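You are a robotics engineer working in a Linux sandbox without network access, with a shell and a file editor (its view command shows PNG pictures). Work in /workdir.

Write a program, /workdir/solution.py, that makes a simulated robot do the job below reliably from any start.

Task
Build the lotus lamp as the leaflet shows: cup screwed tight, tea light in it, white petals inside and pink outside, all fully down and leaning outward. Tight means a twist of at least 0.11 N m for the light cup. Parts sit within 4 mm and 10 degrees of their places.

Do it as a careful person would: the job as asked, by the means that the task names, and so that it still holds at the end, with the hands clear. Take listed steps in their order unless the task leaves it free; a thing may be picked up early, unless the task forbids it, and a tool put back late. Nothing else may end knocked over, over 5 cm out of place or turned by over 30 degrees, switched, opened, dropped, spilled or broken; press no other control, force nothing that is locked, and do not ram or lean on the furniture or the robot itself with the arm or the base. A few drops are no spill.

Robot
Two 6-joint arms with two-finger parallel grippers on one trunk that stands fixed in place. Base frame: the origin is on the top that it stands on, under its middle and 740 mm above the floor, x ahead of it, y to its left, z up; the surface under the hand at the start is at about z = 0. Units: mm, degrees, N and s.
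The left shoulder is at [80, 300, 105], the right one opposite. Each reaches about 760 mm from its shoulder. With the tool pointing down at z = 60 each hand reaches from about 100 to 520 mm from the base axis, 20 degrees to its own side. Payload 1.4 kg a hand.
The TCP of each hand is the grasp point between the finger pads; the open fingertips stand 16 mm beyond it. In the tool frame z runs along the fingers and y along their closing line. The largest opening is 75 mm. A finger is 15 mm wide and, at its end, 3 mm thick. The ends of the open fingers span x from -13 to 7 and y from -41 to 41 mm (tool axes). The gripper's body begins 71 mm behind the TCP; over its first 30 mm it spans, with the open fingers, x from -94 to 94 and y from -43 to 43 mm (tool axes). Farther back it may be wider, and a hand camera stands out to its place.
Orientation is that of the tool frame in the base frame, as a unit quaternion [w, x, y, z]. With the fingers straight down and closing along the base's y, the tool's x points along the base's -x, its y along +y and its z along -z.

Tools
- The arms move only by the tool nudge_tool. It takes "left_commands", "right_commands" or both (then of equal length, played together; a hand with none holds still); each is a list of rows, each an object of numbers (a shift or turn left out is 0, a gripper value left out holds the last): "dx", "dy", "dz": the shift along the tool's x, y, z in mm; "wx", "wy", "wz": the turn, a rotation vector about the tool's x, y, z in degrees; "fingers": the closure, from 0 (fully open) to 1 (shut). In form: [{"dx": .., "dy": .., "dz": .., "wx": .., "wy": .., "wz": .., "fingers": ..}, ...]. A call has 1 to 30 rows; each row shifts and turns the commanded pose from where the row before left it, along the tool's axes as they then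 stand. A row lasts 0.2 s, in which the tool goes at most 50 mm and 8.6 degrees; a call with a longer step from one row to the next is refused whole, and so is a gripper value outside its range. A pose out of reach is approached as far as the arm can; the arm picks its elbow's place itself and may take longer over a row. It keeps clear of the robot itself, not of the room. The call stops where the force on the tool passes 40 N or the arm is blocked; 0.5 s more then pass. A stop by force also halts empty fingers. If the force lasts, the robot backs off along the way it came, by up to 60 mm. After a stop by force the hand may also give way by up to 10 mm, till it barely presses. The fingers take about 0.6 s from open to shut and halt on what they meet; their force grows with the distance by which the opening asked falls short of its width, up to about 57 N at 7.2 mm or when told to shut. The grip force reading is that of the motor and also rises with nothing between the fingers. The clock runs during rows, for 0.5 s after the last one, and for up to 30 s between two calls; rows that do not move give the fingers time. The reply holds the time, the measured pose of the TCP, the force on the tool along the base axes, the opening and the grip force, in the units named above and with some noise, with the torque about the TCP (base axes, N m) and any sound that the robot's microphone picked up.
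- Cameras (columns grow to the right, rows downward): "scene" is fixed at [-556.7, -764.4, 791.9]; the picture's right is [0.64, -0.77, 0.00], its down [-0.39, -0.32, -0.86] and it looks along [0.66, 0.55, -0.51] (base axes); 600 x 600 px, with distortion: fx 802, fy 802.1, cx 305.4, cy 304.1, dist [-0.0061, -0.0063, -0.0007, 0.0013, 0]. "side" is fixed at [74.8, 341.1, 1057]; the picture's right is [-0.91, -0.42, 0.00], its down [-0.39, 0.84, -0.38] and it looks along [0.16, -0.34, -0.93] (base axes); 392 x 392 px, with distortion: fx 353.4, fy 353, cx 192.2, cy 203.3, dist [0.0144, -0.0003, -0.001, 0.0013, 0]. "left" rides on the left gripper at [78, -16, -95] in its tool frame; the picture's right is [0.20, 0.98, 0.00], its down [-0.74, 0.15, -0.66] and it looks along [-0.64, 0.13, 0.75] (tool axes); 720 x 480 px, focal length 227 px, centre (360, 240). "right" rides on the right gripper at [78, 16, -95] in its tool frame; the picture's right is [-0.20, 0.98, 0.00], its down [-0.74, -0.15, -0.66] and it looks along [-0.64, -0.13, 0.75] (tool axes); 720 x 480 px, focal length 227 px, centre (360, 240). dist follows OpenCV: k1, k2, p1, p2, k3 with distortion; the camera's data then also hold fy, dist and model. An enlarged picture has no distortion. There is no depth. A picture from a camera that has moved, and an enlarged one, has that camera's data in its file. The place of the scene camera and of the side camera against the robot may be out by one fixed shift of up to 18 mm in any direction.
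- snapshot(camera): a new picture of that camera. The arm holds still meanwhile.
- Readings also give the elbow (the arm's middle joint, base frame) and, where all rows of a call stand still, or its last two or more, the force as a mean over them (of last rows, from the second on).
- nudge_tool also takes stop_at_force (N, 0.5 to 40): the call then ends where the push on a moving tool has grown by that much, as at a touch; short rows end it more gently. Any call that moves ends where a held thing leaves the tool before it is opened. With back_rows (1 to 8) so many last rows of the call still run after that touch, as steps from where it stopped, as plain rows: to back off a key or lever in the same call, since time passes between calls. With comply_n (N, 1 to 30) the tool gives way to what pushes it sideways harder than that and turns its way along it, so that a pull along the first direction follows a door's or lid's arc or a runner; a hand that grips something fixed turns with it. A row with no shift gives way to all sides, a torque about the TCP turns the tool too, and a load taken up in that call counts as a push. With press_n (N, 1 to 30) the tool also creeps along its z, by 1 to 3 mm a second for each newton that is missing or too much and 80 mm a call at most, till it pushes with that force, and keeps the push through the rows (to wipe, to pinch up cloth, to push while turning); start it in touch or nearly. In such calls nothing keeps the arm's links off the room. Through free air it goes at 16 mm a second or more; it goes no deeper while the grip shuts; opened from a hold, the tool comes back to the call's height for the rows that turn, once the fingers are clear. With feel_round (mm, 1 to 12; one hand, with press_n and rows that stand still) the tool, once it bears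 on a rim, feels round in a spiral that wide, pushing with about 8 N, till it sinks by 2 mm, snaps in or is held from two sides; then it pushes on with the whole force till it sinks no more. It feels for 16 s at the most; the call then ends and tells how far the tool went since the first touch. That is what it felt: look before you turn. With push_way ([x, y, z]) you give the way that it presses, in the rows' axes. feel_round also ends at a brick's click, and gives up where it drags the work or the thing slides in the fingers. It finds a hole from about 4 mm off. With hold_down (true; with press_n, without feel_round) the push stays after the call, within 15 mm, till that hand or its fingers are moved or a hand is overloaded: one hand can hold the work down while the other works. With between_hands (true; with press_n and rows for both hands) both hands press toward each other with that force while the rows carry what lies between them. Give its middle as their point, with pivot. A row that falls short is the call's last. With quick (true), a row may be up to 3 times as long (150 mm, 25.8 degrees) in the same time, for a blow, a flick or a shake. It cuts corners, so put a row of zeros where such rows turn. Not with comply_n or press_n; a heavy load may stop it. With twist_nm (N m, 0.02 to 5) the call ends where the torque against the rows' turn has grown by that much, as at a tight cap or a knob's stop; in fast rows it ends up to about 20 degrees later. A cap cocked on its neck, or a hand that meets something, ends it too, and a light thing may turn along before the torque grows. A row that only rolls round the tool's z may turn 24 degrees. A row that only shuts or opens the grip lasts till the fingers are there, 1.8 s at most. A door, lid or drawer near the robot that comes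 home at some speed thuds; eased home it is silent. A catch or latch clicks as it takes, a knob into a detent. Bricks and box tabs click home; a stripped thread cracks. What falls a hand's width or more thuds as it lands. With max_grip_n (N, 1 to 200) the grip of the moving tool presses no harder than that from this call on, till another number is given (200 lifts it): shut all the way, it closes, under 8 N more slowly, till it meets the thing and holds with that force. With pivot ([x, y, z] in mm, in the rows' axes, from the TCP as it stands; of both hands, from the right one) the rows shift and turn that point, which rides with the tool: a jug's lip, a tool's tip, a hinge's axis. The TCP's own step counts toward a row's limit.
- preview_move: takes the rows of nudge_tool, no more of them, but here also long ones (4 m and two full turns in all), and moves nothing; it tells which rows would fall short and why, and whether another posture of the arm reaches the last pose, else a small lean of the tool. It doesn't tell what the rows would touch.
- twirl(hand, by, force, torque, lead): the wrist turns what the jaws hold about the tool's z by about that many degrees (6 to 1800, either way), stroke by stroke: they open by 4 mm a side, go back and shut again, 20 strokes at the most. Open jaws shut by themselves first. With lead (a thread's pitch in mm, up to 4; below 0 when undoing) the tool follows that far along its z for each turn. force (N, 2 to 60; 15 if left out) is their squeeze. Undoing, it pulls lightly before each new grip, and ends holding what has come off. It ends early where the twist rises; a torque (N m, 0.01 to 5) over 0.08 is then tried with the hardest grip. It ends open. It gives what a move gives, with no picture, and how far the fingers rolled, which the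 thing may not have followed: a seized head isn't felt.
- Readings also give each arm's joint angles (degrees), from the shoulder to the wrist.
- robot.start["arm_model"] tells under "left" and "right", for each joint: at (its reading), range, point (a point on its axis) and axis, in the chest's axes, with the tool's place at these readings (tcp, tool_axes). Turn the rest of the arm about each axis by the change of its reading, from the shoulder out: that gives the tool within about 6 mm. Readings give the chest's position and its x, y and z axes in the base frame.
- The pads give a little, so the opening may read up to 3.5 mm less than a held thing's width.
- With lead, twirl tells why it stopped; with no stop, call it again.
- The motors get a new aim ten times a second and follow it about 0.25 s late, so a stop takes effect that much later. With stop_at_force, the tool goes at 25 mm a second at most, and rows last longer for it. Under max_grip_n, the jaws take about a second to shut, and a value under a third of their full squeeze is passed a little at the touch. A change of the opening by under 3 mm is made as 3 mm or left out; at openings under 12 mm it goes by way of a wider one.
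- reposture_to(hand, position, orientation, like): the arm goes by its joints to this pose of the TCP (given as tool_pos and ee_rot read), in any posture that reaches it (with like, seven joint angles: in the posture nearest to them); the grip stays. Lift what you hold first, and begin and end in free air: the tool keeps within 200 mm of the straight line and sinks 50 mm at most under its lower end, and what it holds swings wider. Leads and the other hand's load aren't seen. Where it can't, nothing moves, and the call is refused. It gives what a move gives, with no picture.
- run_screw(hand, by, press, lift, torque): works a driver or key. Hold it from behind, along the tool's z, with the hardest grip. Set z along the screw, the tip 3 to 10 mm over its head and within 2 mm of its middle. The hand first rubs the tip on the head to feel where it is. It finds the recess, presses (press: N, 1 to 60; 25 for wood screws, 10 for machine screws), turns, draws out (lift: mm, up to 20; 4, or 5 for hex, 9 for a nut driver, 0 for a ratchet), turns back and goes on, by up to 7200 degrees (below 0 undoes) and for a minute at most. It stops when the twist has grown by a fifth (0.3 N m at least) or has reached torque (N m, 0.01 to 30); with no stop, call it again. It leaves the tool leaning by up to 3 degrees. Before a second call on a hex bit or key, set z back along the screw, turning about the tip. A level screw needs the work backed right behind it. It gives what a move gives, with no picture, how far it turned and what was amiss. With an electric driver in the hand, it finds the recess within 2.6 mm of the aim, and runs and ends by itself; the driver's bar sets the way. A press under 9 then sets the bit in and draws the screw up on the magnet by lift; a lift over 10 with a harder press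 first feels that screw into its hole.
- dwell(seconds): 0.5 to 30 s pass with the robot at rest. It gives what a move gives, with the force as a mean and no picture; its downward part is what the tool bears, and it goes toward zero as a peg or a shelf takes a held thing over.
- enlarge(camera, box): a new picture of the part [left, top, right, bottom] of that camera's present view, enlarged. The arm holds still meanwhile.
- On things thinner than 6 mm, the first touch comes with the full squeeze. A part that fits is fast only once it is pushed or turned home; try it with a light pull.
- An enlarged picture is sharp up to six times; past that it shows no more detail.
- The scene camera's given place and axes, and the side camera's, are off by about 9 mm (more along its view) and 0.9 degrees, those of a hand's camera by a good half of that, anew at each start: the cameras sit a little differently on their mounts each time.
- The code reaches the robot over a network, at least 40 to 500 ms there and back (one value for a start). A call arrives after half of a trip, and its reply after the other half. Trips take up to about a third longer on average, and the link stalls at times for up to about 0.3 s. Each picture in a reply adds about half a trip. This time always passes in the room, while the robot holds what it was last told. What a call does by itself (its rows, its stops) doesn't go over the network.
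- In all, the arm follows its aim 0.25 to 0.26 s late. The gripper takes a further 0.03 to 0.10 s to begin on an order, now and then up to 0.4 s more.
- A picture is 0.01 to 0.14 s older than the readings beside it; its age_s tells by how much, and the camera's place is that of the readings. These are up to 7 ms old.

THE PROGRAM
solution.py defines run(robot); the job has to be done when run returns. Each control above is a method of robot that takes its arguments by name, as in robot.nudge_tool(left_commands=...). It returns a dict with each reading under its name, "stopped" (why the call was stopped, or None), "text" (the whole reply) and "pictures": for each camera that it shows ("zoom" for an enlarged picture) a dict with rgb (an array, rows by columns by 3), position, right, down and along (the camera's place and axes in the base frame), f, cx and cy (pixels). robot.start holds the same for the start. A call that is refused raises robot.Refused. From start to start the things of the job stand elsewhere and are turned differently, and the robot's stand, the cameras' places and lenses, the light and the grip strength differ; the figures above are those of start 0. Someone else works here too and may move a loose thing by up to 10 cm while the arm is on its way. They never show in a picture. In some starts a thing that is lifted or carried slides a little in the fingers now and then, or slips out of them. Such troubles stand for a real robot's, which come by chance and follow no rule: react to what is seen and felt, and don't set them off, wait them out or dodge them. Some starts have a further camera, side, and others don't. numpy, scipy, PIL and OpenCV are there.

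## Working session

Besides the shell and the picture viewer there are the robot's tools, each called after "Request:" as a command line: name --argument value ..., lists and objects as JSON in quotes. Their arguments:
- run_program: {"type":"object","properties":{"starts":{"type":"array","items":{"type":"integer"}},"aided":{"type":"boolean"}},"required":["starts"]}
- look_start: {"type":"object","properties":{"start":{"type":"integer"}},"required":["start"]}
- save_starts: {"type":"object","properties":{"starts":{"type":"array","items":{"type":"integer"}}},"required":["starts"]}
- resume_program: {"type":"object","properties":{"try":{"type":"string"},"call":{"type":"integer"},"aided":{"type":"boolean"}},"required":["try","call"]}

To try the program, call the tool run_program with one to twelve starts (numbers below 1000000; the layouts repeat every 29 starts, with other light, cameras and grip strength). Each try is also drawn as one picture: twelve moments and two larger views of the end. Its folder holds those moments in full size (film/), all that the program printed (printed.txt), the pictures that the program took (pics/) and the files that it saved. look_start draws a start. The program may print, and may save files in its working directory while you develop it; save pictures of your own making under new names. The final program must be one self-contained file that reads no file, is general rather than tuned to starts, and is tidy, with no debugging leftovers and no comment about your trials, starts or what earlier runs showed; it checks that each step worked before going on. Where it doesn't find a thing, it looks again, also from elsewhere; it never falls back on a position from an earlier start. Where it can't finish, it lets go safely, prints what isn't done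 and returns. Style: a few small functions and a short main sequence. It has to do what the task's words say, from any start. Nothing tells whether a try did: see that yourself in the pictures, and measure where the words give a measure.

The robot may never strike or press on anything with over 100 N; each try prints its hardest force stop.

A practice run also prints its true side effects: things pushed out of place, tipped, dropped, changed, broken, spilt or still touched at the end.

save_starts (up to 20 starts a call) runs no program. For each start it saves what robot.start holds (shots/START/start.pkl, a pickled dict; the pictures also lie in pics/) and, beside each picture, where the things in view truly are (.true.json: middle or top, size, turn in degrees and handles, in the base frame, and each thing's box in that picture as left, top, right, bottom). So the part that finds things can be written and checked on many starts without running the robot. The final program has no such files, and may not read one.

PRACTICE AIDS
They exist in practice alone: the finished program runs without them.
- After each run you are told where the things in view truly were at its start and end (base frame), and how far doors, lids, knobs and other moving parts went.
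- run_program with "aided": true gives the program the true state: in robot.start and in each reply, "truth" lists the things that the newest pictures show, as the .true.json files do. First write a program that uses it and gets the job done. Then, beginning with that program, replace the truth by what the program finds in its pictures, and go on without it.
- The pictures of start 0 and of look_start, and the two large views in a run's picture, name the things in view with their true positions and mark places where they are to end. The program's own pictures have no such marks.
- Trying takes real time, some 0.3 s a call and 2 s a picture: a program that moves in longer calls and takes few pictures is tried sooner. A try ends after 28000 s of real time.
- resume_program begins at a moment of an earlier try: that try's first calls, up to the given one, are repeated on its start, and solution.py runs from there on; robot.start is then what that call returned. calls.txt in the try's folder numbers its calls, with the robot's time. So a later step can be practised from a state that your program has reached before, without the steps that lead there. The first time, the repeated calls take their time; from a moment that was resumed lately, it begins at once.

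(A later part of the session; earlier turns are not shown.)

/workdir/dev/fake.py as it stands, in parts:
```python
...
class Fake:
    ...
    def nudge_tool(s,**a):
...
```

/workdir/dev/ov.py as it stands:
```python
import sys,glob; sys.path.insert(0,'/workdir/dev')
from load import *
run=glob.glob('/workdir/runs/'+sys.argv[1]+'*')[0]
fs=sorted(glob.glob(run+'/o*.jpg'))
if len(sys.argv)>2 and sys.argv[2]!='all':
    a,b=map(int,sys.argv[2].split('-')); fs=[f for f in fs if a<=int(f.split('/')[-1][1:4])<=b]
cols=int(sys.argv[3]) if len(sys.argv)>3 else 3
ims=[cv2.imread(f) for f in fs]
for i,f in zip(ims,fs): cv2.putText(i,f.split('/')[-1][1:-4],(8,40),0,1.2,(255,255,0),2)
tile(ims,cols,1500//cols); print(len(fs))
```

Request:
resume_program --try "019_start0" --call 180 --aided true

```text
start 0: the program crashed; ended at 377 s after 37 calls; force stops 0; side effects: lo inner2 broken; lo inner2 is still touched; picture: runs/020_start0/film.png
truly, at the start (base frame, mm): lotus base middle [387.0, 7.0, 32.0], turned 94.0 degrees; lotus petal middle [273.0, 288.0, 24.0], turned -112.0 degrees; lotus petal middle [301.0, 412.0, 4.0], turned 36.0 degrees; lotus petal middle [165.0, -50.0, 4.0], turned -142.0 degrees; lotus petal middle [499.0, 151.0, 4.0], turned 177.0 degrees; lotus petal middle [349.0, 134.0, 23.0], turned -2.0 degrees; lotus petal middle [531.0, -272.0, 4.0], turned -66.0 degrees; lotus petal middle [104.0, -152.0, 11.0], turned 57.0 degrees; lotus petal middle [401.0, -358.0, 11.0], turned -80.0 degrees; lotus petal middle [206.0, -285.0, 4.0], turned 92.0 degrees; lotus petal middle [206.0, -148.0, 11.0], turned -162.0 degrees; battery tea light middle [248.0, 9.0, 23.0], turned -107.0 degrees; light cup middle [195.0, 187.0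, 14.0], turned -120.0 degrees; petal rack middle [347.0, 225.0, 14.0], turned -90.0 degrees; petal rack middle [347.0, -225.0, 14.0], turned -90.0 degrees; tail feather middle [407.0, -457.0, 10.0], turned -2.0 degrees
truly, at the end (base frame, mm): lotus base middle [387.0, 8.0, 32.0], turned 93.0 degrees; lotus petal middle [273.0, 288.0, 24.0], turned -112.0 degrees; lotus petal middle [301.0, 412.0, 4.0], turned 36.0 degrees; lotus petal middle [165.0, -50.0, 4.0], turned -142.0 degrees; lotus petal middle [499.0, 151.0, 4.0], turned 177.0 degrees; lotus petal middle [348.0, 134.0, 23.0], turned -2.0 degrees; lotus petal middle [531.0, -272.0, 4.0], turned -66.0 degrees; lotus petal middle [104.0, -152.0, 11.0], turned 57.0 degrees; lotus petal middle [352.0, -20.0, 108.0], turned 131.0 degrees; lotus petal middle [206.0, -285.0, 4.0], turned 92.0 degrees; lotus petal middle [206.0, -148.0, 11.0], turned -162.0 degrees; battery tea light middle [386.0, 8.0, 92.0], turned -103.0 degrees; light cup middle [387.0, 8.0, 67.0], turned 149.0 degrees; petal rack middle [347.0, -225.0, 14.0], turned -90.0 degrees; petal rack middle [347.0, 225.0, 14.0], turned -90.0 degrees; leaflet middle [646.0, 0.0, 133.0], turned -90.0 degrees
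5.713602640524487 3 [('right', 'tab edges'), ('left', 'blade faces')]
rel [ 0.78 -2.42 30.71 -1.82  0.91 -5.43] 0.5 ([352.0, -20.0, 108.0], 131.0, 0)
Traceback (most recent call last):
  File "solution.py", line 23, in run
    save(cell,'hover',base=base,G=G,things=things,seat=seat,grip=grip,name=arm.name)
    ~~~~^^^^^^^^^^^^^^^^^^^^^^^^^^^^^^^^^^^^^^^^^^^^^^^^^^^^^^^^^^^^^^^^^^^^^^^^^^^^
TypeError: save() got multiple values for argument 'name'
```

```bash
cd /workdir; cut -c1-230 runs/020_start0/log.txt | grep -v '^    lag'; python dev/ov.py 020
```

```text
#181 t=312.6 nudge_tool left n=13  [242.4, 485.3, 232.2] F [1.6, 0.1, 0.0] M [0.07, -0.02, 0.02] w 49.7 0.0 
#182 t=317.6 nudge_tool right n=19  [415.8, -419.5, 49.2] F [-3.7, 0.2, -0.4] M [0.02, -0.06, 0.01] w 74.9 0.1 
#184 t=320.1 nudge_tool right n=8  [438.2, -381.3, 72.0] F [4.1, -0.5, 0.5] M [-0.01, 0.07, -0.04] w 74.9 0.0 
    fit white petal [183, 185] moved [-0.98  1.43 -2.8   0.24  0.67  0.64] share 0.91 n 220
#186 t=322.0 nudge_tool right n=1  [438.9, -380.2, 72.6] F [-0.6, -0.3, -1.1] M [0.02, -0.01, -0.04] w 30.2 0.0 
#187 t=324.7 nudge_tool right n=10  [409.1, -358.7, 60.4] F [4.8, -1.7, 0.0] M [-0.02, 0.07, -0.04] w 30.2 0.2 
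    fit white petal [183, 185, 188] moved [ 0.49 -0.56  0.41  0.28 -0.04 -0.37] share 0.94 n 339
#189 t=326.1 nudge_tool right n=3  [426.3, -355.5, 31.2] F [-1.4, 0.1, 0.2] M [-0.02, 0.02, 0.02] w 30.2 0.0 
#190 t=327.3 nudge_tool right n=3  [431.2, -355.4, 22.3] F [-1.4, 1.3, 1.6] M [0.01, 0.06, -0.03] w 30.2 0.1 
#191 t=328.1 nudge_tool right n=1  [431.8, -354.6, 23.3] F [-3.6, 1.2, -1.7] M [0.02, -0.03, 0.0] w 30.2 0.0 
#192 t=328.9 nudge_tool right n=1  [431.9, -354.8, 24.6] F [4.2, -0.2, -0.7] M [-0.02, 0.01, 0.01] w 30.2 0.1 
#193 t=330.6 nudge_tool right n=1 {'max_grip_n': 25} [432.3, -354.0, 25.0] F [-0.4, -1.1, -0.3] M [-0.01, -0.01, 0.03] w 16.9 20.9 
#194 t=331.8 nudge_tool right n=3  [431.8, -354.4, 58.6] F [1.3, -0.4, -2.9] M [-0.01, -0.06, 0.01] w 16.9 20.4 
#195 t=335.3 nudge_tool right n=14  [360.6, -31.7, 183.7] F [3.3, 0.7, 1.5] M [-0.01, -0.03, 0.03] w 16.6 22.4 
#196 t=339.2 nudge_tool left n=16  [368.6, 40.6, 219.3] F [0.8, 0.2, -0.1] M [-0.03, 0.06, -0.03] w 49.7 0.1 
#198 t=343.9 nudge_tool left n=19  [405.7, 31.7, 192.1] F [-3.7, -0.5, -1.6] M [0.02, -0.09, -0.03] w 49.7 0.1 
    fit white petal [197, 199] moved [-0.91 -3.5  -0.15  2.32 -0.41  0.05] share 0.78 n 140
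#200 t=346.6 nudge_tool left n=1  [404.7, 31.2, 191.9] F [-0.4, -0.4, 0.4] M [-0.01, 0.0, -0.01] w 19.8 0.1 
#201 t=352.9 nudge_tool left n=28  [285.5, 9.9, 190.5] F [-0.7, 3.4, -1.4] M [-0.01, -0.03, 0.0] w 19.8 0.0 
    fit white petal [197, 199, 202] moved [-0.42  3.22 -2.15 -0.03 -0.26 -0.13] share 0.70 n 159
#203 t=354.5 nudge_tool left n=4  [319.6, -1.1, 188.3] F [-2.6, 2.4, 0.1] M [0.07, -0.01, 0.05] w 19.8 0.0 
#204 t=355.7 nudge_tool left n=3  [329.5, -3.8, 188.8] F [-1.0, 1.1, -0.3] M [0.01, -0.07, 0.05] w 19.8 0.1 
#205 t=356.5 nudge_tool left n=1  [330.6, -4.7, 188.2] F [-1.6, 3.1, -0.9] M [0.03, 0.0, -0.02] w 19.8 0.0 
#206 t=357.8 nudge_tool left n=1 {'max_grip_n': 40} [331.2, -3.6, 186.1] F [-1.3, -2.1, -0.1] M [0.05, -0.04, -0.03] w 4.7 36.0 
#207 t=358.8 nudge_tool right n=1  [359.6, -32.7, 183.3] F [-2.2, -0.3, -1.9] M [0.0, -0.01, -0.01] w 29.5 0.0 
#208 t=360.2 nudge_tool right n=4  [347.8, -48.9, 222.2] F [0.3, 1.5, -2.5] M [-0.01, -0.03, -0.07] w 29.5 0.1 
#209 t=363.0 nudge_tool right n=11  [246.0, -483.6, 231.1] F [2.4, -0.3, 2.0] M [0.07, 0.03, 0.01] w 29.5 0.2 
#210 t=367.0 nudge_tool left n=16  [348.6, -7.0, 144.1] F [-2.9, 3.3, -2.5] M [-0.03, 0.05, -0.02] w 4.7 34.4 
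#211 t=368.2 nudge_tool left n=3  [349.0, -7.6, 128.2] F [1.3, -1.0, 1.5] M [0.04, 0.03, 0.05] w 4.7 34.8 
#213 t=372.0 nudge_tool right n=14  [319.5, -77.4, 93.1] F [1.3, -0.1, 0.9] M [-0.04, -0.03, 0.06] w 29.5 0.1 
#215 t=376.2 nudge_tool right n=16  [292.0, -43.0, 69.8] F [-2.8, -1.7, -0.8] M [0.05, 0.03, 0.01] w 29.5 0.0 
    fit base [212] moved [-1.39 -1.65 -0.11 -0.05 -0.1   0.06] share 0.69 n 190
    fit base [214] moved [-1.33 -0.74  0.08  0.07 -0.   -0.03] share 0.92 n 227
    fit base [216] moved [-0.54 -2.62 -0.16 -0.02 -0.02 -0.23] share 0.79 n 209
    fit white petal [216, 214, 212] moved [ 2.03 -2.13  2.63 -2.12  0.71 -5.84] share 0.50 n 93
9
```

View /workdir/dev/v.png

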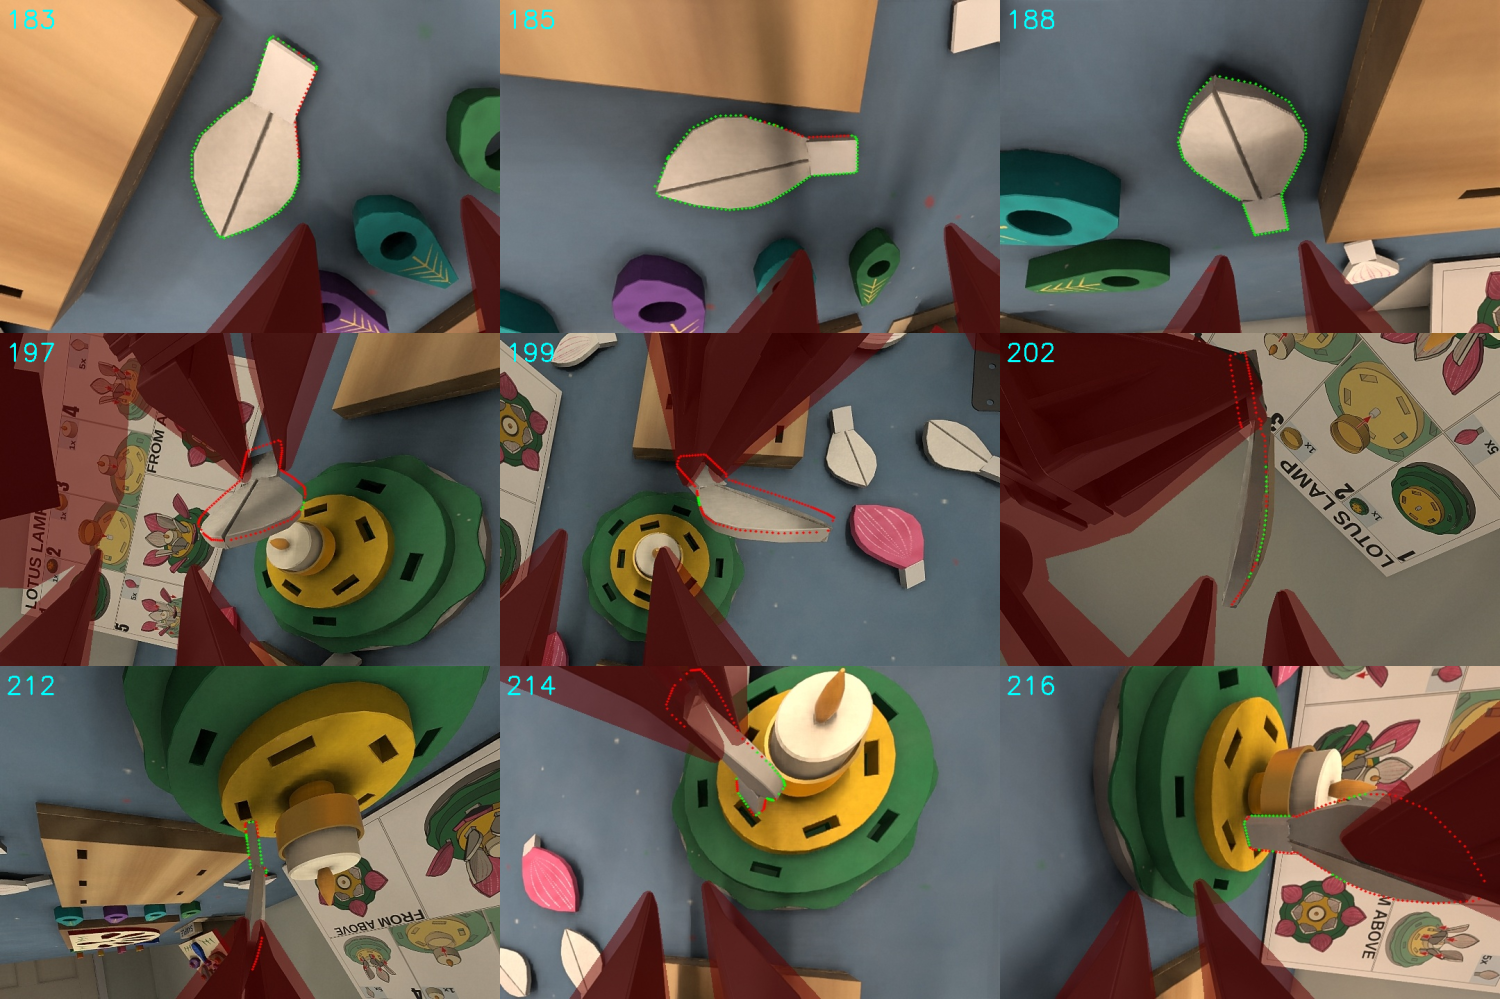

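```bash
cd /workdir; cat > solution.py <<'E'
def run(robot):
    print(robot.dwell(seconds=.5)['text'][-400:])
E
```

```text
(no output)
```

Request:
resume_program --try "020_start0" --call 205

```text
start 0: the program ran to its end; ended at 358 s after 1 calls; force stops 0; side effects: lo inner2 is still touched; picture: runs/021_start0/film.png
truly, at the start (base frame, mm): lotus base middle [387.0, 7.0, 32.0], turned 94.0 degrees; lotus petal middle [273.0, 288.0, 24.0], turned -112.0 degrees; lotus petal middle [301.0, 412.0, 4.0], turned 36.0 degrees; lotus petal middle [165.0, -50.0, 4.0], turned -142.0 degrees; lotus petal middle [499.0, 151.0, 4.0], turned 177.0 degrees; lotus petal middle [349.0, 134.0, 23.0], turned -2.0 degrees; lotus petal middle [531.0, -272.0, 4.0], turned -66.0 degrees; lotus petal middle [104.0, -152.0, 11.0], turned 57.0 degrees; lotus petal middle [401.0, -358.0, 11.0], turned -80.0 degrees; lotus petal middle [206.0, -285.0, 4.0], turned 92.0 degrees; lotus petal middle [206.0, -148.0, 11.0], turned -162.0 degrees; battery tea light middle [248.0, 9.0, 23.0], turned -107.0 degrees; light cup middle [195.0, 187.0, 14.0], turned -120.0 degrees; petal rack middle [347.0, 225.0, 14.0], turned -90.0 degrees; petal rack middle [347.0, -225.0, 14.0], turned -90.0 degrees; tail feather middle [407.0, -457.0, 10.0], turned -2.0 degrees
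truly, at the end (base frame, mm): lotus base middle [387.0, 8.0, 32.0], turned 93.0 degrees; lotus petal middle [273.0, 288.0, 24.0], turned -112.0 degrees; lotus petal middle [301.0, 412.0, 4.0], turned 36.0 degrees; lotus petal middle [165.0, -50.0, 4.0], turned -142.0 degrees; lotus petal middle [499.0, 151.0, 4.0], turned 177.0 degrees; lotus petal middle [348.0, 134.0, 23.0], turned -2.0 degrees; lotus petal middle [531.0, -272.0, 4.0], turned -66.0 degrees; lotus petal middle [104.0, -152.0, 11.0], turned 57.0 degrees; lotus petal middle [347.0, -14.0, 191.0], turned -158.0 degrees; lotus petal middle [206.0, -285.0, 4.0], turned 92.0 degrees; lotus petal middle [206.0, -148.0, 11.0], turned -162.0 degrees; battery tea light middle [386.0, 8.0, 92.0], turned -103.0 degrees; light cup middle [387.0, 8.0, 67.0], turned 149.0 degrees; petal rack middle [347.0, -225.0, 14.0], turned -90.0 degrees; leaflet middle [646.0, 0.0, 133.0], turned -90.0 degrees; petal rack middle [347.0, 225.0, 14.0], turned -90.0 degrees
-31.5, 183.4]
right_ee_rot: [0.037, 0.5, 0.828, 0.253]
right_contact_force: [1.0, -0.5, 0.1]
right_mean force: [0.2, 0.38, 0.31]
right_moment: [-0.01, -0.03, 0.02]
right_width: 16.6
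right_finger_force: 21.0
right_joint angles: [31.9, 2.3, 0.0, 97.8, 51.6, 81.0, 96.4]
right_elbow: [86.0, -284.0, 368.9]
chest position: [0.0, 0.1, 105.0]
chest axes: [[1.0, 0.0, 0.0], [0.0, 1.0, 0.0], [0.0, 0.0, 1.0]]
```

```bash
cd /workdir; cat > solution.py <<'E'
def run(robot):
    def show(r): print(r['left_width'],r['left_finger_force'],r['left_contact_force'],r['right_contact_force'],[l for l in r['text'].split('\n') if not l.startswith(('left_','right_','chest','time'))])
    show(robot.nudge_tool(left_commands=[{'fingers':1.}],max_grip_n=20))
    show(robot.dwell(seconds=1))
E
```

```text
(no output)
```

Request:
resume_program --try "020_start0" --call 205

```text
start 0: the program ran to its end; ended at 360 s after 2 calls; force stops 0; side effects: lo inner2 broken; lo inner2 is still touched; picture: runs/022_start0/film.png
truly, at the start (base frame, mm): lotus base middle [387.0, 7.0, 32.0], turned 94.0 degrees; lotus petal middle [273.0, 288.0, 24.0], turned -112.0 degrees; lotus petal middle [301.0, 412.0, 4.0], turned 36.0 degrees; lotus petal middle [165.0, -50.0, 4.0], turned -142.0 degrees; lotus petal middle [499.0, 151.0, 4.0], turned 177.0 degrees; lotus petal middle [349.0, 134.0, 23.0], turned -2.0 degrees; lotus petal middle [531.0, -272.0, 4.0], turned -66.0 degrees; lotus petal middle [104.0, -152.0, 11.0], turned 57.0 degrees; lotus petal middle [401.0, -358.0, 11.0], turned -80.0 degrees; lotus petal middle [206.0, -285.0, 4.0], turned 92.0 degrees; lotus petal middle [206.0, -148.0, 11.0], turned -162.0 degrees; battery tea light middle [248.0, 9.0, 23.0], turned -107.0 degrees; light cup middle [195.0, 187.0, 14.0], turned -120.0 degrees; petal rack middle [347.0, 225.0, 14.0], turned -90.0 degrees; petal rack middle [347.0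, -225.0, 14.0], turned -90.0 degrees; tail feather middle [407.0, -457.0, 10.0], turned -2.0 degrees
truly, at the end (base frame, mm): lotus base middle [387.0, 8.0, 32.0], turned 93.0 degrees; lotus petal middle [273.0, 288.0, 24.0], turned -112.0 degrees; lotus petal middle [301.0, 412.0, 4.0], turned 36.0 degrees; lotus petal middle [165.0, -50.0, 4.0], turned -142.0 degrees; lotus petal middle [499.0, 151.0, 4.0], turned 177.0 degrees; lotus petal middle [348.0, 134.0, 23.0], turned -2.0 degrees; lotus petal middle [531.0, -272.0, 4.0], turned -66.0 degrees; lotus petal middle [104.0, -152.0, 11.0], turned 57.0 degrees; lotus petal middle [347.0, -13.0, 188.0], turned -158.0 degrees; lotus petal middle [206.0, -285.0, 4.0], turned 92.0 degrees; lotus petal middle [206.0, -148.0, 11.0], turned -162.0 degrees; battery tea light middle [386.0, 8.0, 92.0], turned -103.0 degrees; light cup middle [387.0, 8.0, 67.0], turned 149.0 degrees; petal rack middle [347.0, -225.0, 14.0], turned -90.0 degrees; petal rack middle [347.0, 225.0, 14.0], turned -90.0 degrees; leaflet middle [646.0, 0.0, 133.0], turned -90.0 degrees
5.0 23.2 [0.1, -0.9, -0.3] [0.4, -0.1, 0.9] ["left joints allow a turn about the tool's z of: [140.0, -90.0]"]
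5.0 22.3 [-0.1, -0.4, -1.3] [0.7, 0.6, 0.4] []
```

```bash
cd /workdir; cat > solution.py <<'E'
def run(robot):
    def show(r): print(r['left_width'],r['left_finger_force'],r['left_tool_pos'],r['left_contact_force'],r['right_contact_force'],[l for l in r['text'].split('\n') if not l.startswith(('left','right_','chest','time'))])
    show(robot.nudge_tool(left_commands=[{'fingers':1-12.5/75}],max_grip_n=200))
    show(robot.nudge_tool(left_commands=[{'fingers':1-4./75}]))
    show(robot.dwell(seconds=1))
E
```

```text
(no output)
```

Request:
resume_program --try "020_start0" --call 205

```text
start 0: the program ran to its end; ended at 361 s after 3 calls; force stops 0; side effects: lo inner2 is still touched; picture: runs/023_start0/film.png
truly, at the start (base frame, mm): lotus base middle [387.0, 7.0, 32.0], turned 94.0 degrees; lotus petal middle [273.0, 288.0, 24.0], turned -112.0 degrees; lotus petal middle [301.0, 412.0, 4.0], turned 36.0 degrees; lotus petal middle [165.0, -50.0, 4.0], turned -142.0 degrees; lotus petal middle [499.0, 151.0, 4.0], turned 177.0 degrees; lotus petal middle [349.0, 134.0, 23.0], turned -2.0 degrees; lotus petal middle [531.0, -272.0, 4.0], turned -66.0 degrees; lotus petal middle [104.0, -152.0, 11.0], turned 57.0 degrees; lotus petal middle [401.0, -358.0, 11.0], turned -80.0 degrees; lotus petal middle [206.0, -285.0, 4.0], turned 92.0 degrees; lotus petal middle [206.0, -148.0, 11.0], turned -162.0 degrees; battery tea light middle [248.0, 9.0, 23.0], turned -107.0 degrees; light cup middle [195.0, 187.0, 14.0], turned -120.0 degrees; petal rack middle [347.0, 225.0, 14.0], turned -90.0 degrees; petal rack middle [347.0, -225.0, 14.0], turned -90.0 degrees; tail feather middle [407.0, -457.0, 10.0], turned -2.0 degrees
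truly, at the end (base frame, mm): lotus base middle [387.0, 8.0, 32.0], turned 93.0 degrees; lotus petal middle [273.0, 288.0, 24.0], turned -112.0 degrees; lotus petal middle [301.0, 412.0, 4.0], turned 36.0 degrees; lotus petal middle [165.0, -50.0, 4.0], turned -142.0 degrees; lotus petal middle [499.0, 151.0, 4.0], turned 177.0 degrees; lotus petal middle [348.0, 134.0, 23.0], turned -2.0 degrees; lotus petal middle [531.0, -272.0, 4.0], turned -66.0 degrees; lotus petal middle [104.0, -152.0, 11.0], turned 57.0 degrees; lotus petal middle [347.0, -14.0, 189.0], turned -158.0 degrees; lotus petal middle [206.0, -285.0, 4.0], turned 92.0 degrees; lotus petal middle [206.0, -148.0, 11.0], turned -162.0 degrees; battery tea light middle [386.0, 8.0, 92.0], turned -103.0 degrees; light cup middle [387.0, 8.0, 67.0], turned 149.0 degrees; petal rack middle [347.0, -225.0, 14.0], turned -90.0 degrees; petal rack middle [347.0, 225.0, 14.0], turned -90.0 degrees; leaflet middle [646.0, 0.0, 133.0], turned -90.0 degrees
12.6 0.2 [330.7, -5.3, 188.4] [0.1, 0.2, -0.7] [0.0, 0.2, 0.4] []
5.8 14.1 [330.9, -3.8, 186.2] [-0.1, -0.9, -1.1] [2.1, 2.2, 1.6] []
5.8 13.5 [330.8, -3.8, 186.1] [0.4, -1.6, 0.1] [1.9, 2.8, 1.7] []
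```

```bash
cd /workdir; sed -i 's#1-4./75#1-1.3/75#' solution.py
```

```text
(no output)
```

Request:
resume_program --try "020_start0" --call 205

```text
start 0: the program ran to its end; ended at 361 s after 3 calls; force stops 0; side effects: lo inner2 broken; lo inner2 is still touched; picture: runs/024_start0/film.png
truly, at the start (base frame, mm): lotus base middle [387.0, 7.0, 32.0], turned 94.0 degrees; lotus petal middle [273.0, 288.0, 24.0], turned -112.0 degrees; lotus petal middle [301.0, 412.0, 4.0], turned 36.0 degrees; lotus petal middle [165.0, -50.0, 4.0], turned -142.0 degrees; lotus petal middle [499.0, 151.0, 4.0], turned 177.0 degrees; lotus petal middle [349.0, 134.0, 23.0], turned -2.0 degrees; lotus petal middle [531.0, -272.0, 4.0], turned -66.0 degrees; lotus petal middle [104.0, -152.0, 11.0], turned 57.0 degrees; lotus petal middle [401.0, -358.0, 11.0], turned -80.0 degrees; lotus petal middle [206.0, -285.0, 4.0], turned 92.0 degrees; lotus petal middle [206.0, -148.0, 11.0], turned -162.0 degrees; battery tea light middle [248.0, 9.0, 23.0], turned -107.0 degrees; light cup middle [195.0, 187.0, 14.0], turned -120.0 degrees; petal rack middle [347.0, 225.0, 14.0], turned -90.0 degrees; petal rack middle [347.0, -225.0, 14.0], turned -90.0 degrees; tail feather middle [407.0, -457.0, 10.0], turned -2.0 degrees
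truly, at the end (base frame, mm): lotus base middle [387.0, 8.0, 32.0], turned 93.0 degrees; lotus petal middle [273.0, 288.0, 24.0], turned -112.0 degrees; lotus petal middle [301.0, 412.0, 4.0], turned 36.0 degrees; lotus petal middle [165.0, -50.0, 4.0], turned -142.0 degrees; lotus petal middle [499.0, 151.0, 4.0], turned 177.0 degrees; lotus petal middle [348.0, 134.0, 23.0], turned -2.0 degrees; lotus petal middle [531.0, -272.0, 4.0], turned -66.0 degrees; lotus petal middle [104.0, -152.0, 11.0], turned 57.0 degrees; lotus petal middle [346.0, -15.0, 188.0], turned -157.0 degrees; lotus petal middle [206.0, -285.0, 4.0], turned 92.0 degrees; lotus petal middle [206.0, -148.0, 11.0], turned -162.0 degrees; battery tea light middle [386.0, 8.0, 92.0], turned -103.0 degrees; light cup middle [387.0, 8.0, 67.0], turned 149.0 degrees; petal rack middle [347.0, -225.0, 14.0], turned -90.0 degrees; petal rack middle [347.0, 225.0, 14.0], turned -90.0 degrees; leaflet middle [646.0, 0.0, 133.0], turned -90.0 degrees
12.6 0.2 [330.7, -5.3, 188.4] [0.1, 0.2, -0.7] [0.0, 0.2, 0.4] []
3.6 57.3 [330.4, -4.9, 185.9] [-0.4, 0.0, -1.1] [-3.4, -3.0, -3.6] []
3.2 57.1 [330.4, -5.0, 185.9] [-0.2, -0.9, -0.5] [-1.9, -2.0, -2.2] []
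```

```bash
cd /workdir; sed -i 's#1-1.3/75#1-2.4/75#' solution.py
```

```text
(no output)
```

Request:
resume_program --try "020_start0" --call 205

```text
start 0: the program ran to its end; ended at 361 s after 3 calls; force stops 0; side effects: lo inner2 broken; lo inner2 is still touched; picture: runs/025_start0/film.png
truly, at the start (base frame, mm): lotus base middle [387.0, 7.0, 32.0], turned 94.0 degrees; lotus petal middle [273.0, 288.0, 24.0], turned -112.0 degrees; lotus petal middle [301.0, 412.0, 4.0], turned 36.0 degrees; lotus petal middle [165.0, -50.0, 4.0], turned -142.0 degrees; lotus petal middle [499.0, 151.0, 4.0], turned 177.0 degrees; lotus petal middle [349.0, 134.0, 23.0], turned -2.0 degrees; lotus petal middle [531.0, -272.0, 4.0], turned -66.0 degrees; lotus petal middle [104.0, -152.0, 11.0], turned 57.0 degrees; lotus petal middle [401.0, -358.0, 11.0], turned -80.0 degrees; lotus petal middle [206.0, -285.0, 4.0], turned 92.0 degrees; lotus petal middle [206.0, -148.0, 11.0], turned -162.0 degrees; battery tea light middle [248.0, 9.0, 23.0], turned -107.0 degrees; light cup middle [195.0, 187.0, 14.0], turned -120.0 degrees; petal rack middle [347.0, 225.0, 14.0], turned -90.0 degrees; petal rack middle [347.0, -225.0, 14.0], turned -90.0 degrees; tail feather middle [407.0, -457.0, 10.0], turned -2.0 degrees
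truly, at the end (base frame, mm): lotus base middle [387.0, 8.0, 32.0], turned 93.0 degrees; lotus petal middle [273.0, 288.0, 24.0], turned -112.0 degrees; lotus petal middle [301.0, 412.0, 4.0], turned 36.0 degrees; lotus petal middle [165.0, -50.0, 4.0], turned -142.0 degrees; lotus petal middle [499.0, 151.0, 4.0], turned 177.0 degrees; lotus petal middle [348.0, 134.0, 23.0], turned -2.0 degrees; lotus petal middle [531.0, -272.0, 4.0], turned -66.0 degrees; lotus petal middle [104.0, -152.0, 11.0], turned 57.0 degrees; lotus petal middle [347.0, -14.0, 189.0], turned -158.0 degrees; lotus petal middle [206.0, -285.0, 4.0], turned 92.0 degrees; lotus petal middle [206.0, -148.0, 11.0], turned -162.0 degrees; battery tea light middle [386.0, 8.0, 92.0], turned -103.0 degrees; light cup middle [387.0, 8.0, 67.0], turned 149.0 degrees; petal rack middle [347.0, -225.0, 14.0], turned -90.0 degrees; petal rack middle [347.0, 225.0, 14.0], turned -90.0 degrees; leaflet middle [646.0, 0.0, 133.0], turned -90.0 degrees
12.6 0.2 [330.7, -5.3, 188.4] [0.1, 0.2, -0.7] [0.0, 0.2, 0.4] []
5.0 22.8 [331.1, -3.5, 186.3] [-0.4, -0.6, -1.1] [0.5, 0.3, 0.3] []
5.0 22.3 [331.1, -3.6, 186.2] [0.2, -1.2, 0.1] [0.4, 1.0, 0.4] []
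```

```bash
cd /workdir; cat > solution.py <<'E'
def run(robot):
    def show(r): print(r['left_width'],r['left_finger_force'],r['right_finger_force'],r['left_tool_pos'],r['left_contact_force'],r['right_contact_force'],[l for l in r['text'].split('\n') if not l.startswith(('left','right_','chest','time'))])
    show(robot.nudge_tool(left_commands=[{'fingers':1}],max_grip_n=11))
    show(robot.dwell(seconds=1))
    show(robot.nudge_tool(right_commands=[{'fingers':.6}]))
    show(robot.nudge_tool(left_commands=[{'fingers':1}],max_grip_n=20))
    show(robot.dwell(seconds=1))
E
```

```text
(no output)
```

Request:
resume_program --try "020_start0" --call 205

```text
start 0: the program ran to its end; ended at 364 s after 5 calls; force stops 0; side effects: lo inner2 is still touched; picture: runs/026_start0/film.png
truly, at the start (base frame, mm): lotus base middle [387.0, 7.0, 32.0], turned 94.0 degrees; lotus petal middle [273.0, 288.0, 24.0], turned -112.0 degrees; lotus petal middle [301.0, 412.0, 4.0], turned 36.0 degrees; lotus petal middle [165.0, -50.0, 4.0], turned -142.0 degrees; lotus petal middle [499.0, 151.0, 4.0], turned 177.0 degrees; lotus petal middle [349.0, 134.0, 23.0], turned -2.0 degrees; lotus petal middle [531.0, -272.0, 4.0], turned -66.0 degrees; lotus petal middle [104.0, -152.0, 11.0], turned 57.0 degrees; lotus petal middle [401.0, -358.0, 11.0], turned -80.0 degrees; lotus petal middle [206.0, -285.0, 4.0], turned 92.0 degrees; lotus petal middle [206.0, -148.0, 11.0], turned -162.0 degrees; battery tea light middle [248.0, 9.0, 23.0], turned -107.0 degrees; light cup middle [195.0, 187.0, 14.0], turned -120.0 degrees; petal rack middle [347.0, 225.0, 14.0], turned -90.0 degrees; petal rack middle [347.0, -225.0, 14.0], turned -90.0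 degrees; tail feather middle [407.0, -457.0, 10.0], turned -2.0 degrees
truly, at the end (base frame, mm): lotus base middle [387.0, 8.0, 32.0], turned 93.0 degrees; lotus petal middle [273.0, 288.0, 24.0], turned -112.0 degrees; lotus petal middle [301.0, 412.0, 4.0], turned 36.0 degrees; lotus petal middle [165.0, -50.0, 4.0], turned -142.0 degrees; lotus petal middle [499.0, 151.0, 4.0], turned 177.0 degrees; lotus petal middle [348.0, 134.0, 23.0], turned -2.0 degrees; lotus petal middle [531.0, -272.0, 4.0], turned -66.0 degrees; lotus petal middle [104.0, -152.0, 11.0], turned 57.0 degrees; lotus petal middle [347.0, -14.0, 190.0], turned -158.0 degrees; lotus petal middle [206.0, -285.0, 4.0], turned 92.0 degrees; lotus petal middle [206.0, -148.0, 11.0], turned -162.0 degrees; battery tea light middle [386.0, 8.0, 92.0], turned -103.0 degrees; light cup middle [387.0, 8.0, 67.0], turned 149.0 degrees; petal rack middle [347.0, -225.0, 14.0], turned -90.0 degrees; petal rack middle [347.0, 225.0, 14.0], turned -90.0 degrees; leaflet middle [646.0, 0.0, 133.0], turned -90.0 degrees
5.8 12.5 22.4 [330.6, -4.3, 185.7] [-0.6, 1.5, -0.3] [1.5, 1.7, 0.8] []
5.8 12.3 22.1 [330.6, -4.3, 185.8] [-0.6, 2.2, 0.4] [1.0, 0.6, 0.4] []
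5.8 11.5 0.1 [330.6, -4.4, 185.9] [-0.7, 1.0, 0.6] [-2.1, -0.8, -1.4] ["right joints allow a turn about the tool's z of: [20.0, -220.0]"]
5.4 21.6 0.0 [330.6, -4.7, 185.9] [1.5, -2.3, 0.4] [2.5, 0.6, 0.9] []
5.4 21.7 0.1 [330.6, -4.7, 185.8] [0.2, -2.4, 0.5] [1.5, 1.5, 0.4] []
```

```bash
cd /workdir; sed -i 's/max_grip_n=20/max_grip_n=33/' solution.py
```

```text
(no output)
```

Request:
resume_program --try "020_start0" --call 205

```text
start 0: the program ran to its end; ended at 364 s after 5 calls; force stops 0; side effects: lo inner2 is still touched; picture: runs/027_start0/film.png
truly, at the start (base frame, mm): lotus base middle [387.0, 7.0, 32.0], turned 94.0 degrees; lotus petal middle [273.0, 288.0, 24.0], turned -112.0 degrees; lotus petal middle [301.0, 412.0, 4.0], turned 36.0 degrees; lotus petal middle [165.0, -50.0, 4.0], turned -142.0 degrees; lotus petal middle [499.0, 151.0, 4.0], turned 177.0 degrees; lotus petal middle [349.0, 134.0, 23.0], turned -2.0 degrees; lotus petal middle [531.0, -272.0, 4.0], turned -66.0 degrees; lotus petal middle [104.0, -152.0, 11.0], turned 57.0 degrees; lotus petal middle [401.0, -358.0, 11.0], turned -80.0 degrees; lotus petal middle [206.0, -285.0, 4.0], turned 92.0 degrees; lotus petal middle [206.0, -148.0, 11.0], turned -162.0 degrees; battery tea light middle [248.0, 9.0, 23.0], turned -107.0 degrees; light cup middle [195.0, 187.0, 14.0], turned -120.0 degrees; petal rack middle [347.0, 225.0, 14.0], turned -90.0 degrees; petal rack middle [347.0, -225.0, 14.0], turned -90.0 degrees; tail feather middle [407.0, -457.0, 10.0], turned -2.0 degrees
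truly, at the end (base frame, mm): lotus base middle [387.0, 8.0, 32.0], turned 93.0 degrees; lotus petal middle [273.0, 288.0, 24.0], turned -112.0 degrees; lotus petal middle [301.0, 412.0, 4.0], turned 36.0 degrees; lotus petal middle [165.0, -50.0, 4.0], turned -142.0 degrees; lotus petal middle [499.0, 151.0, 4.0], turned 177.0 degrees; lotus petal middle [348.0, 134.0, 23.0], turned -2.0 degrees; lotus petal middle [531.0, -272.0, 4.0], turned -66.0 degrees; lotus petal middle [104.0, -152.0, 11.0], turned 57.0 degrees; lotus petal middle [347.0, -14.0, 190.0], turned -158.0 degrees; lotus petal middle [206.0, -285.0, 4.0], turned 92.0 degrees; lotus petal middle [206.0, -148.0, 11.0], turned -162.0 degrees; battery tea light middle [386.0, 8.0, 92.0], turned -103.0 degrees; light cup middle [387.0, 8.0, 67.0], turned 149.0 degrees; petal rack middle [347.0, -225.0, 14.0], turned -90.0 degrees; petal rack middle [347.0, 225.0, 14.0], turned -90.0 degrees; leaflet middle [646.0, 0.0, 133.0], turned -90.0 degrees
5.8 12.5 22.4 [330.6, -4.3, 185.7] [-0.6, 1.5, -0.3] [1.5, 1.7, 0.8] []
5.8 12.3 22.1 [330.6, -4.3, 185.8] [-0.6, 2.2, 0.4] [1.0, 0.6, 0.4] []
5.8 11.5 0.1 [330.6, -4.4, 185.9] [-0.7, 1.0, 0.6] [-2.1, -0.8, -1.4] ["right joints allow a turn about the tool's z of: [20.0, -220.0]"]
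5.0 31.6 0.0 [330.6, -4.7, 185.9] [1.5, -2.3, 0.4] [2.5, 0.6, 0.9] []
5.0 31.6 0.1 [330.6, -4.7, 185.8] [0.2, -2.4, 0.5] [1.5, 1.5, 0.4] []
```

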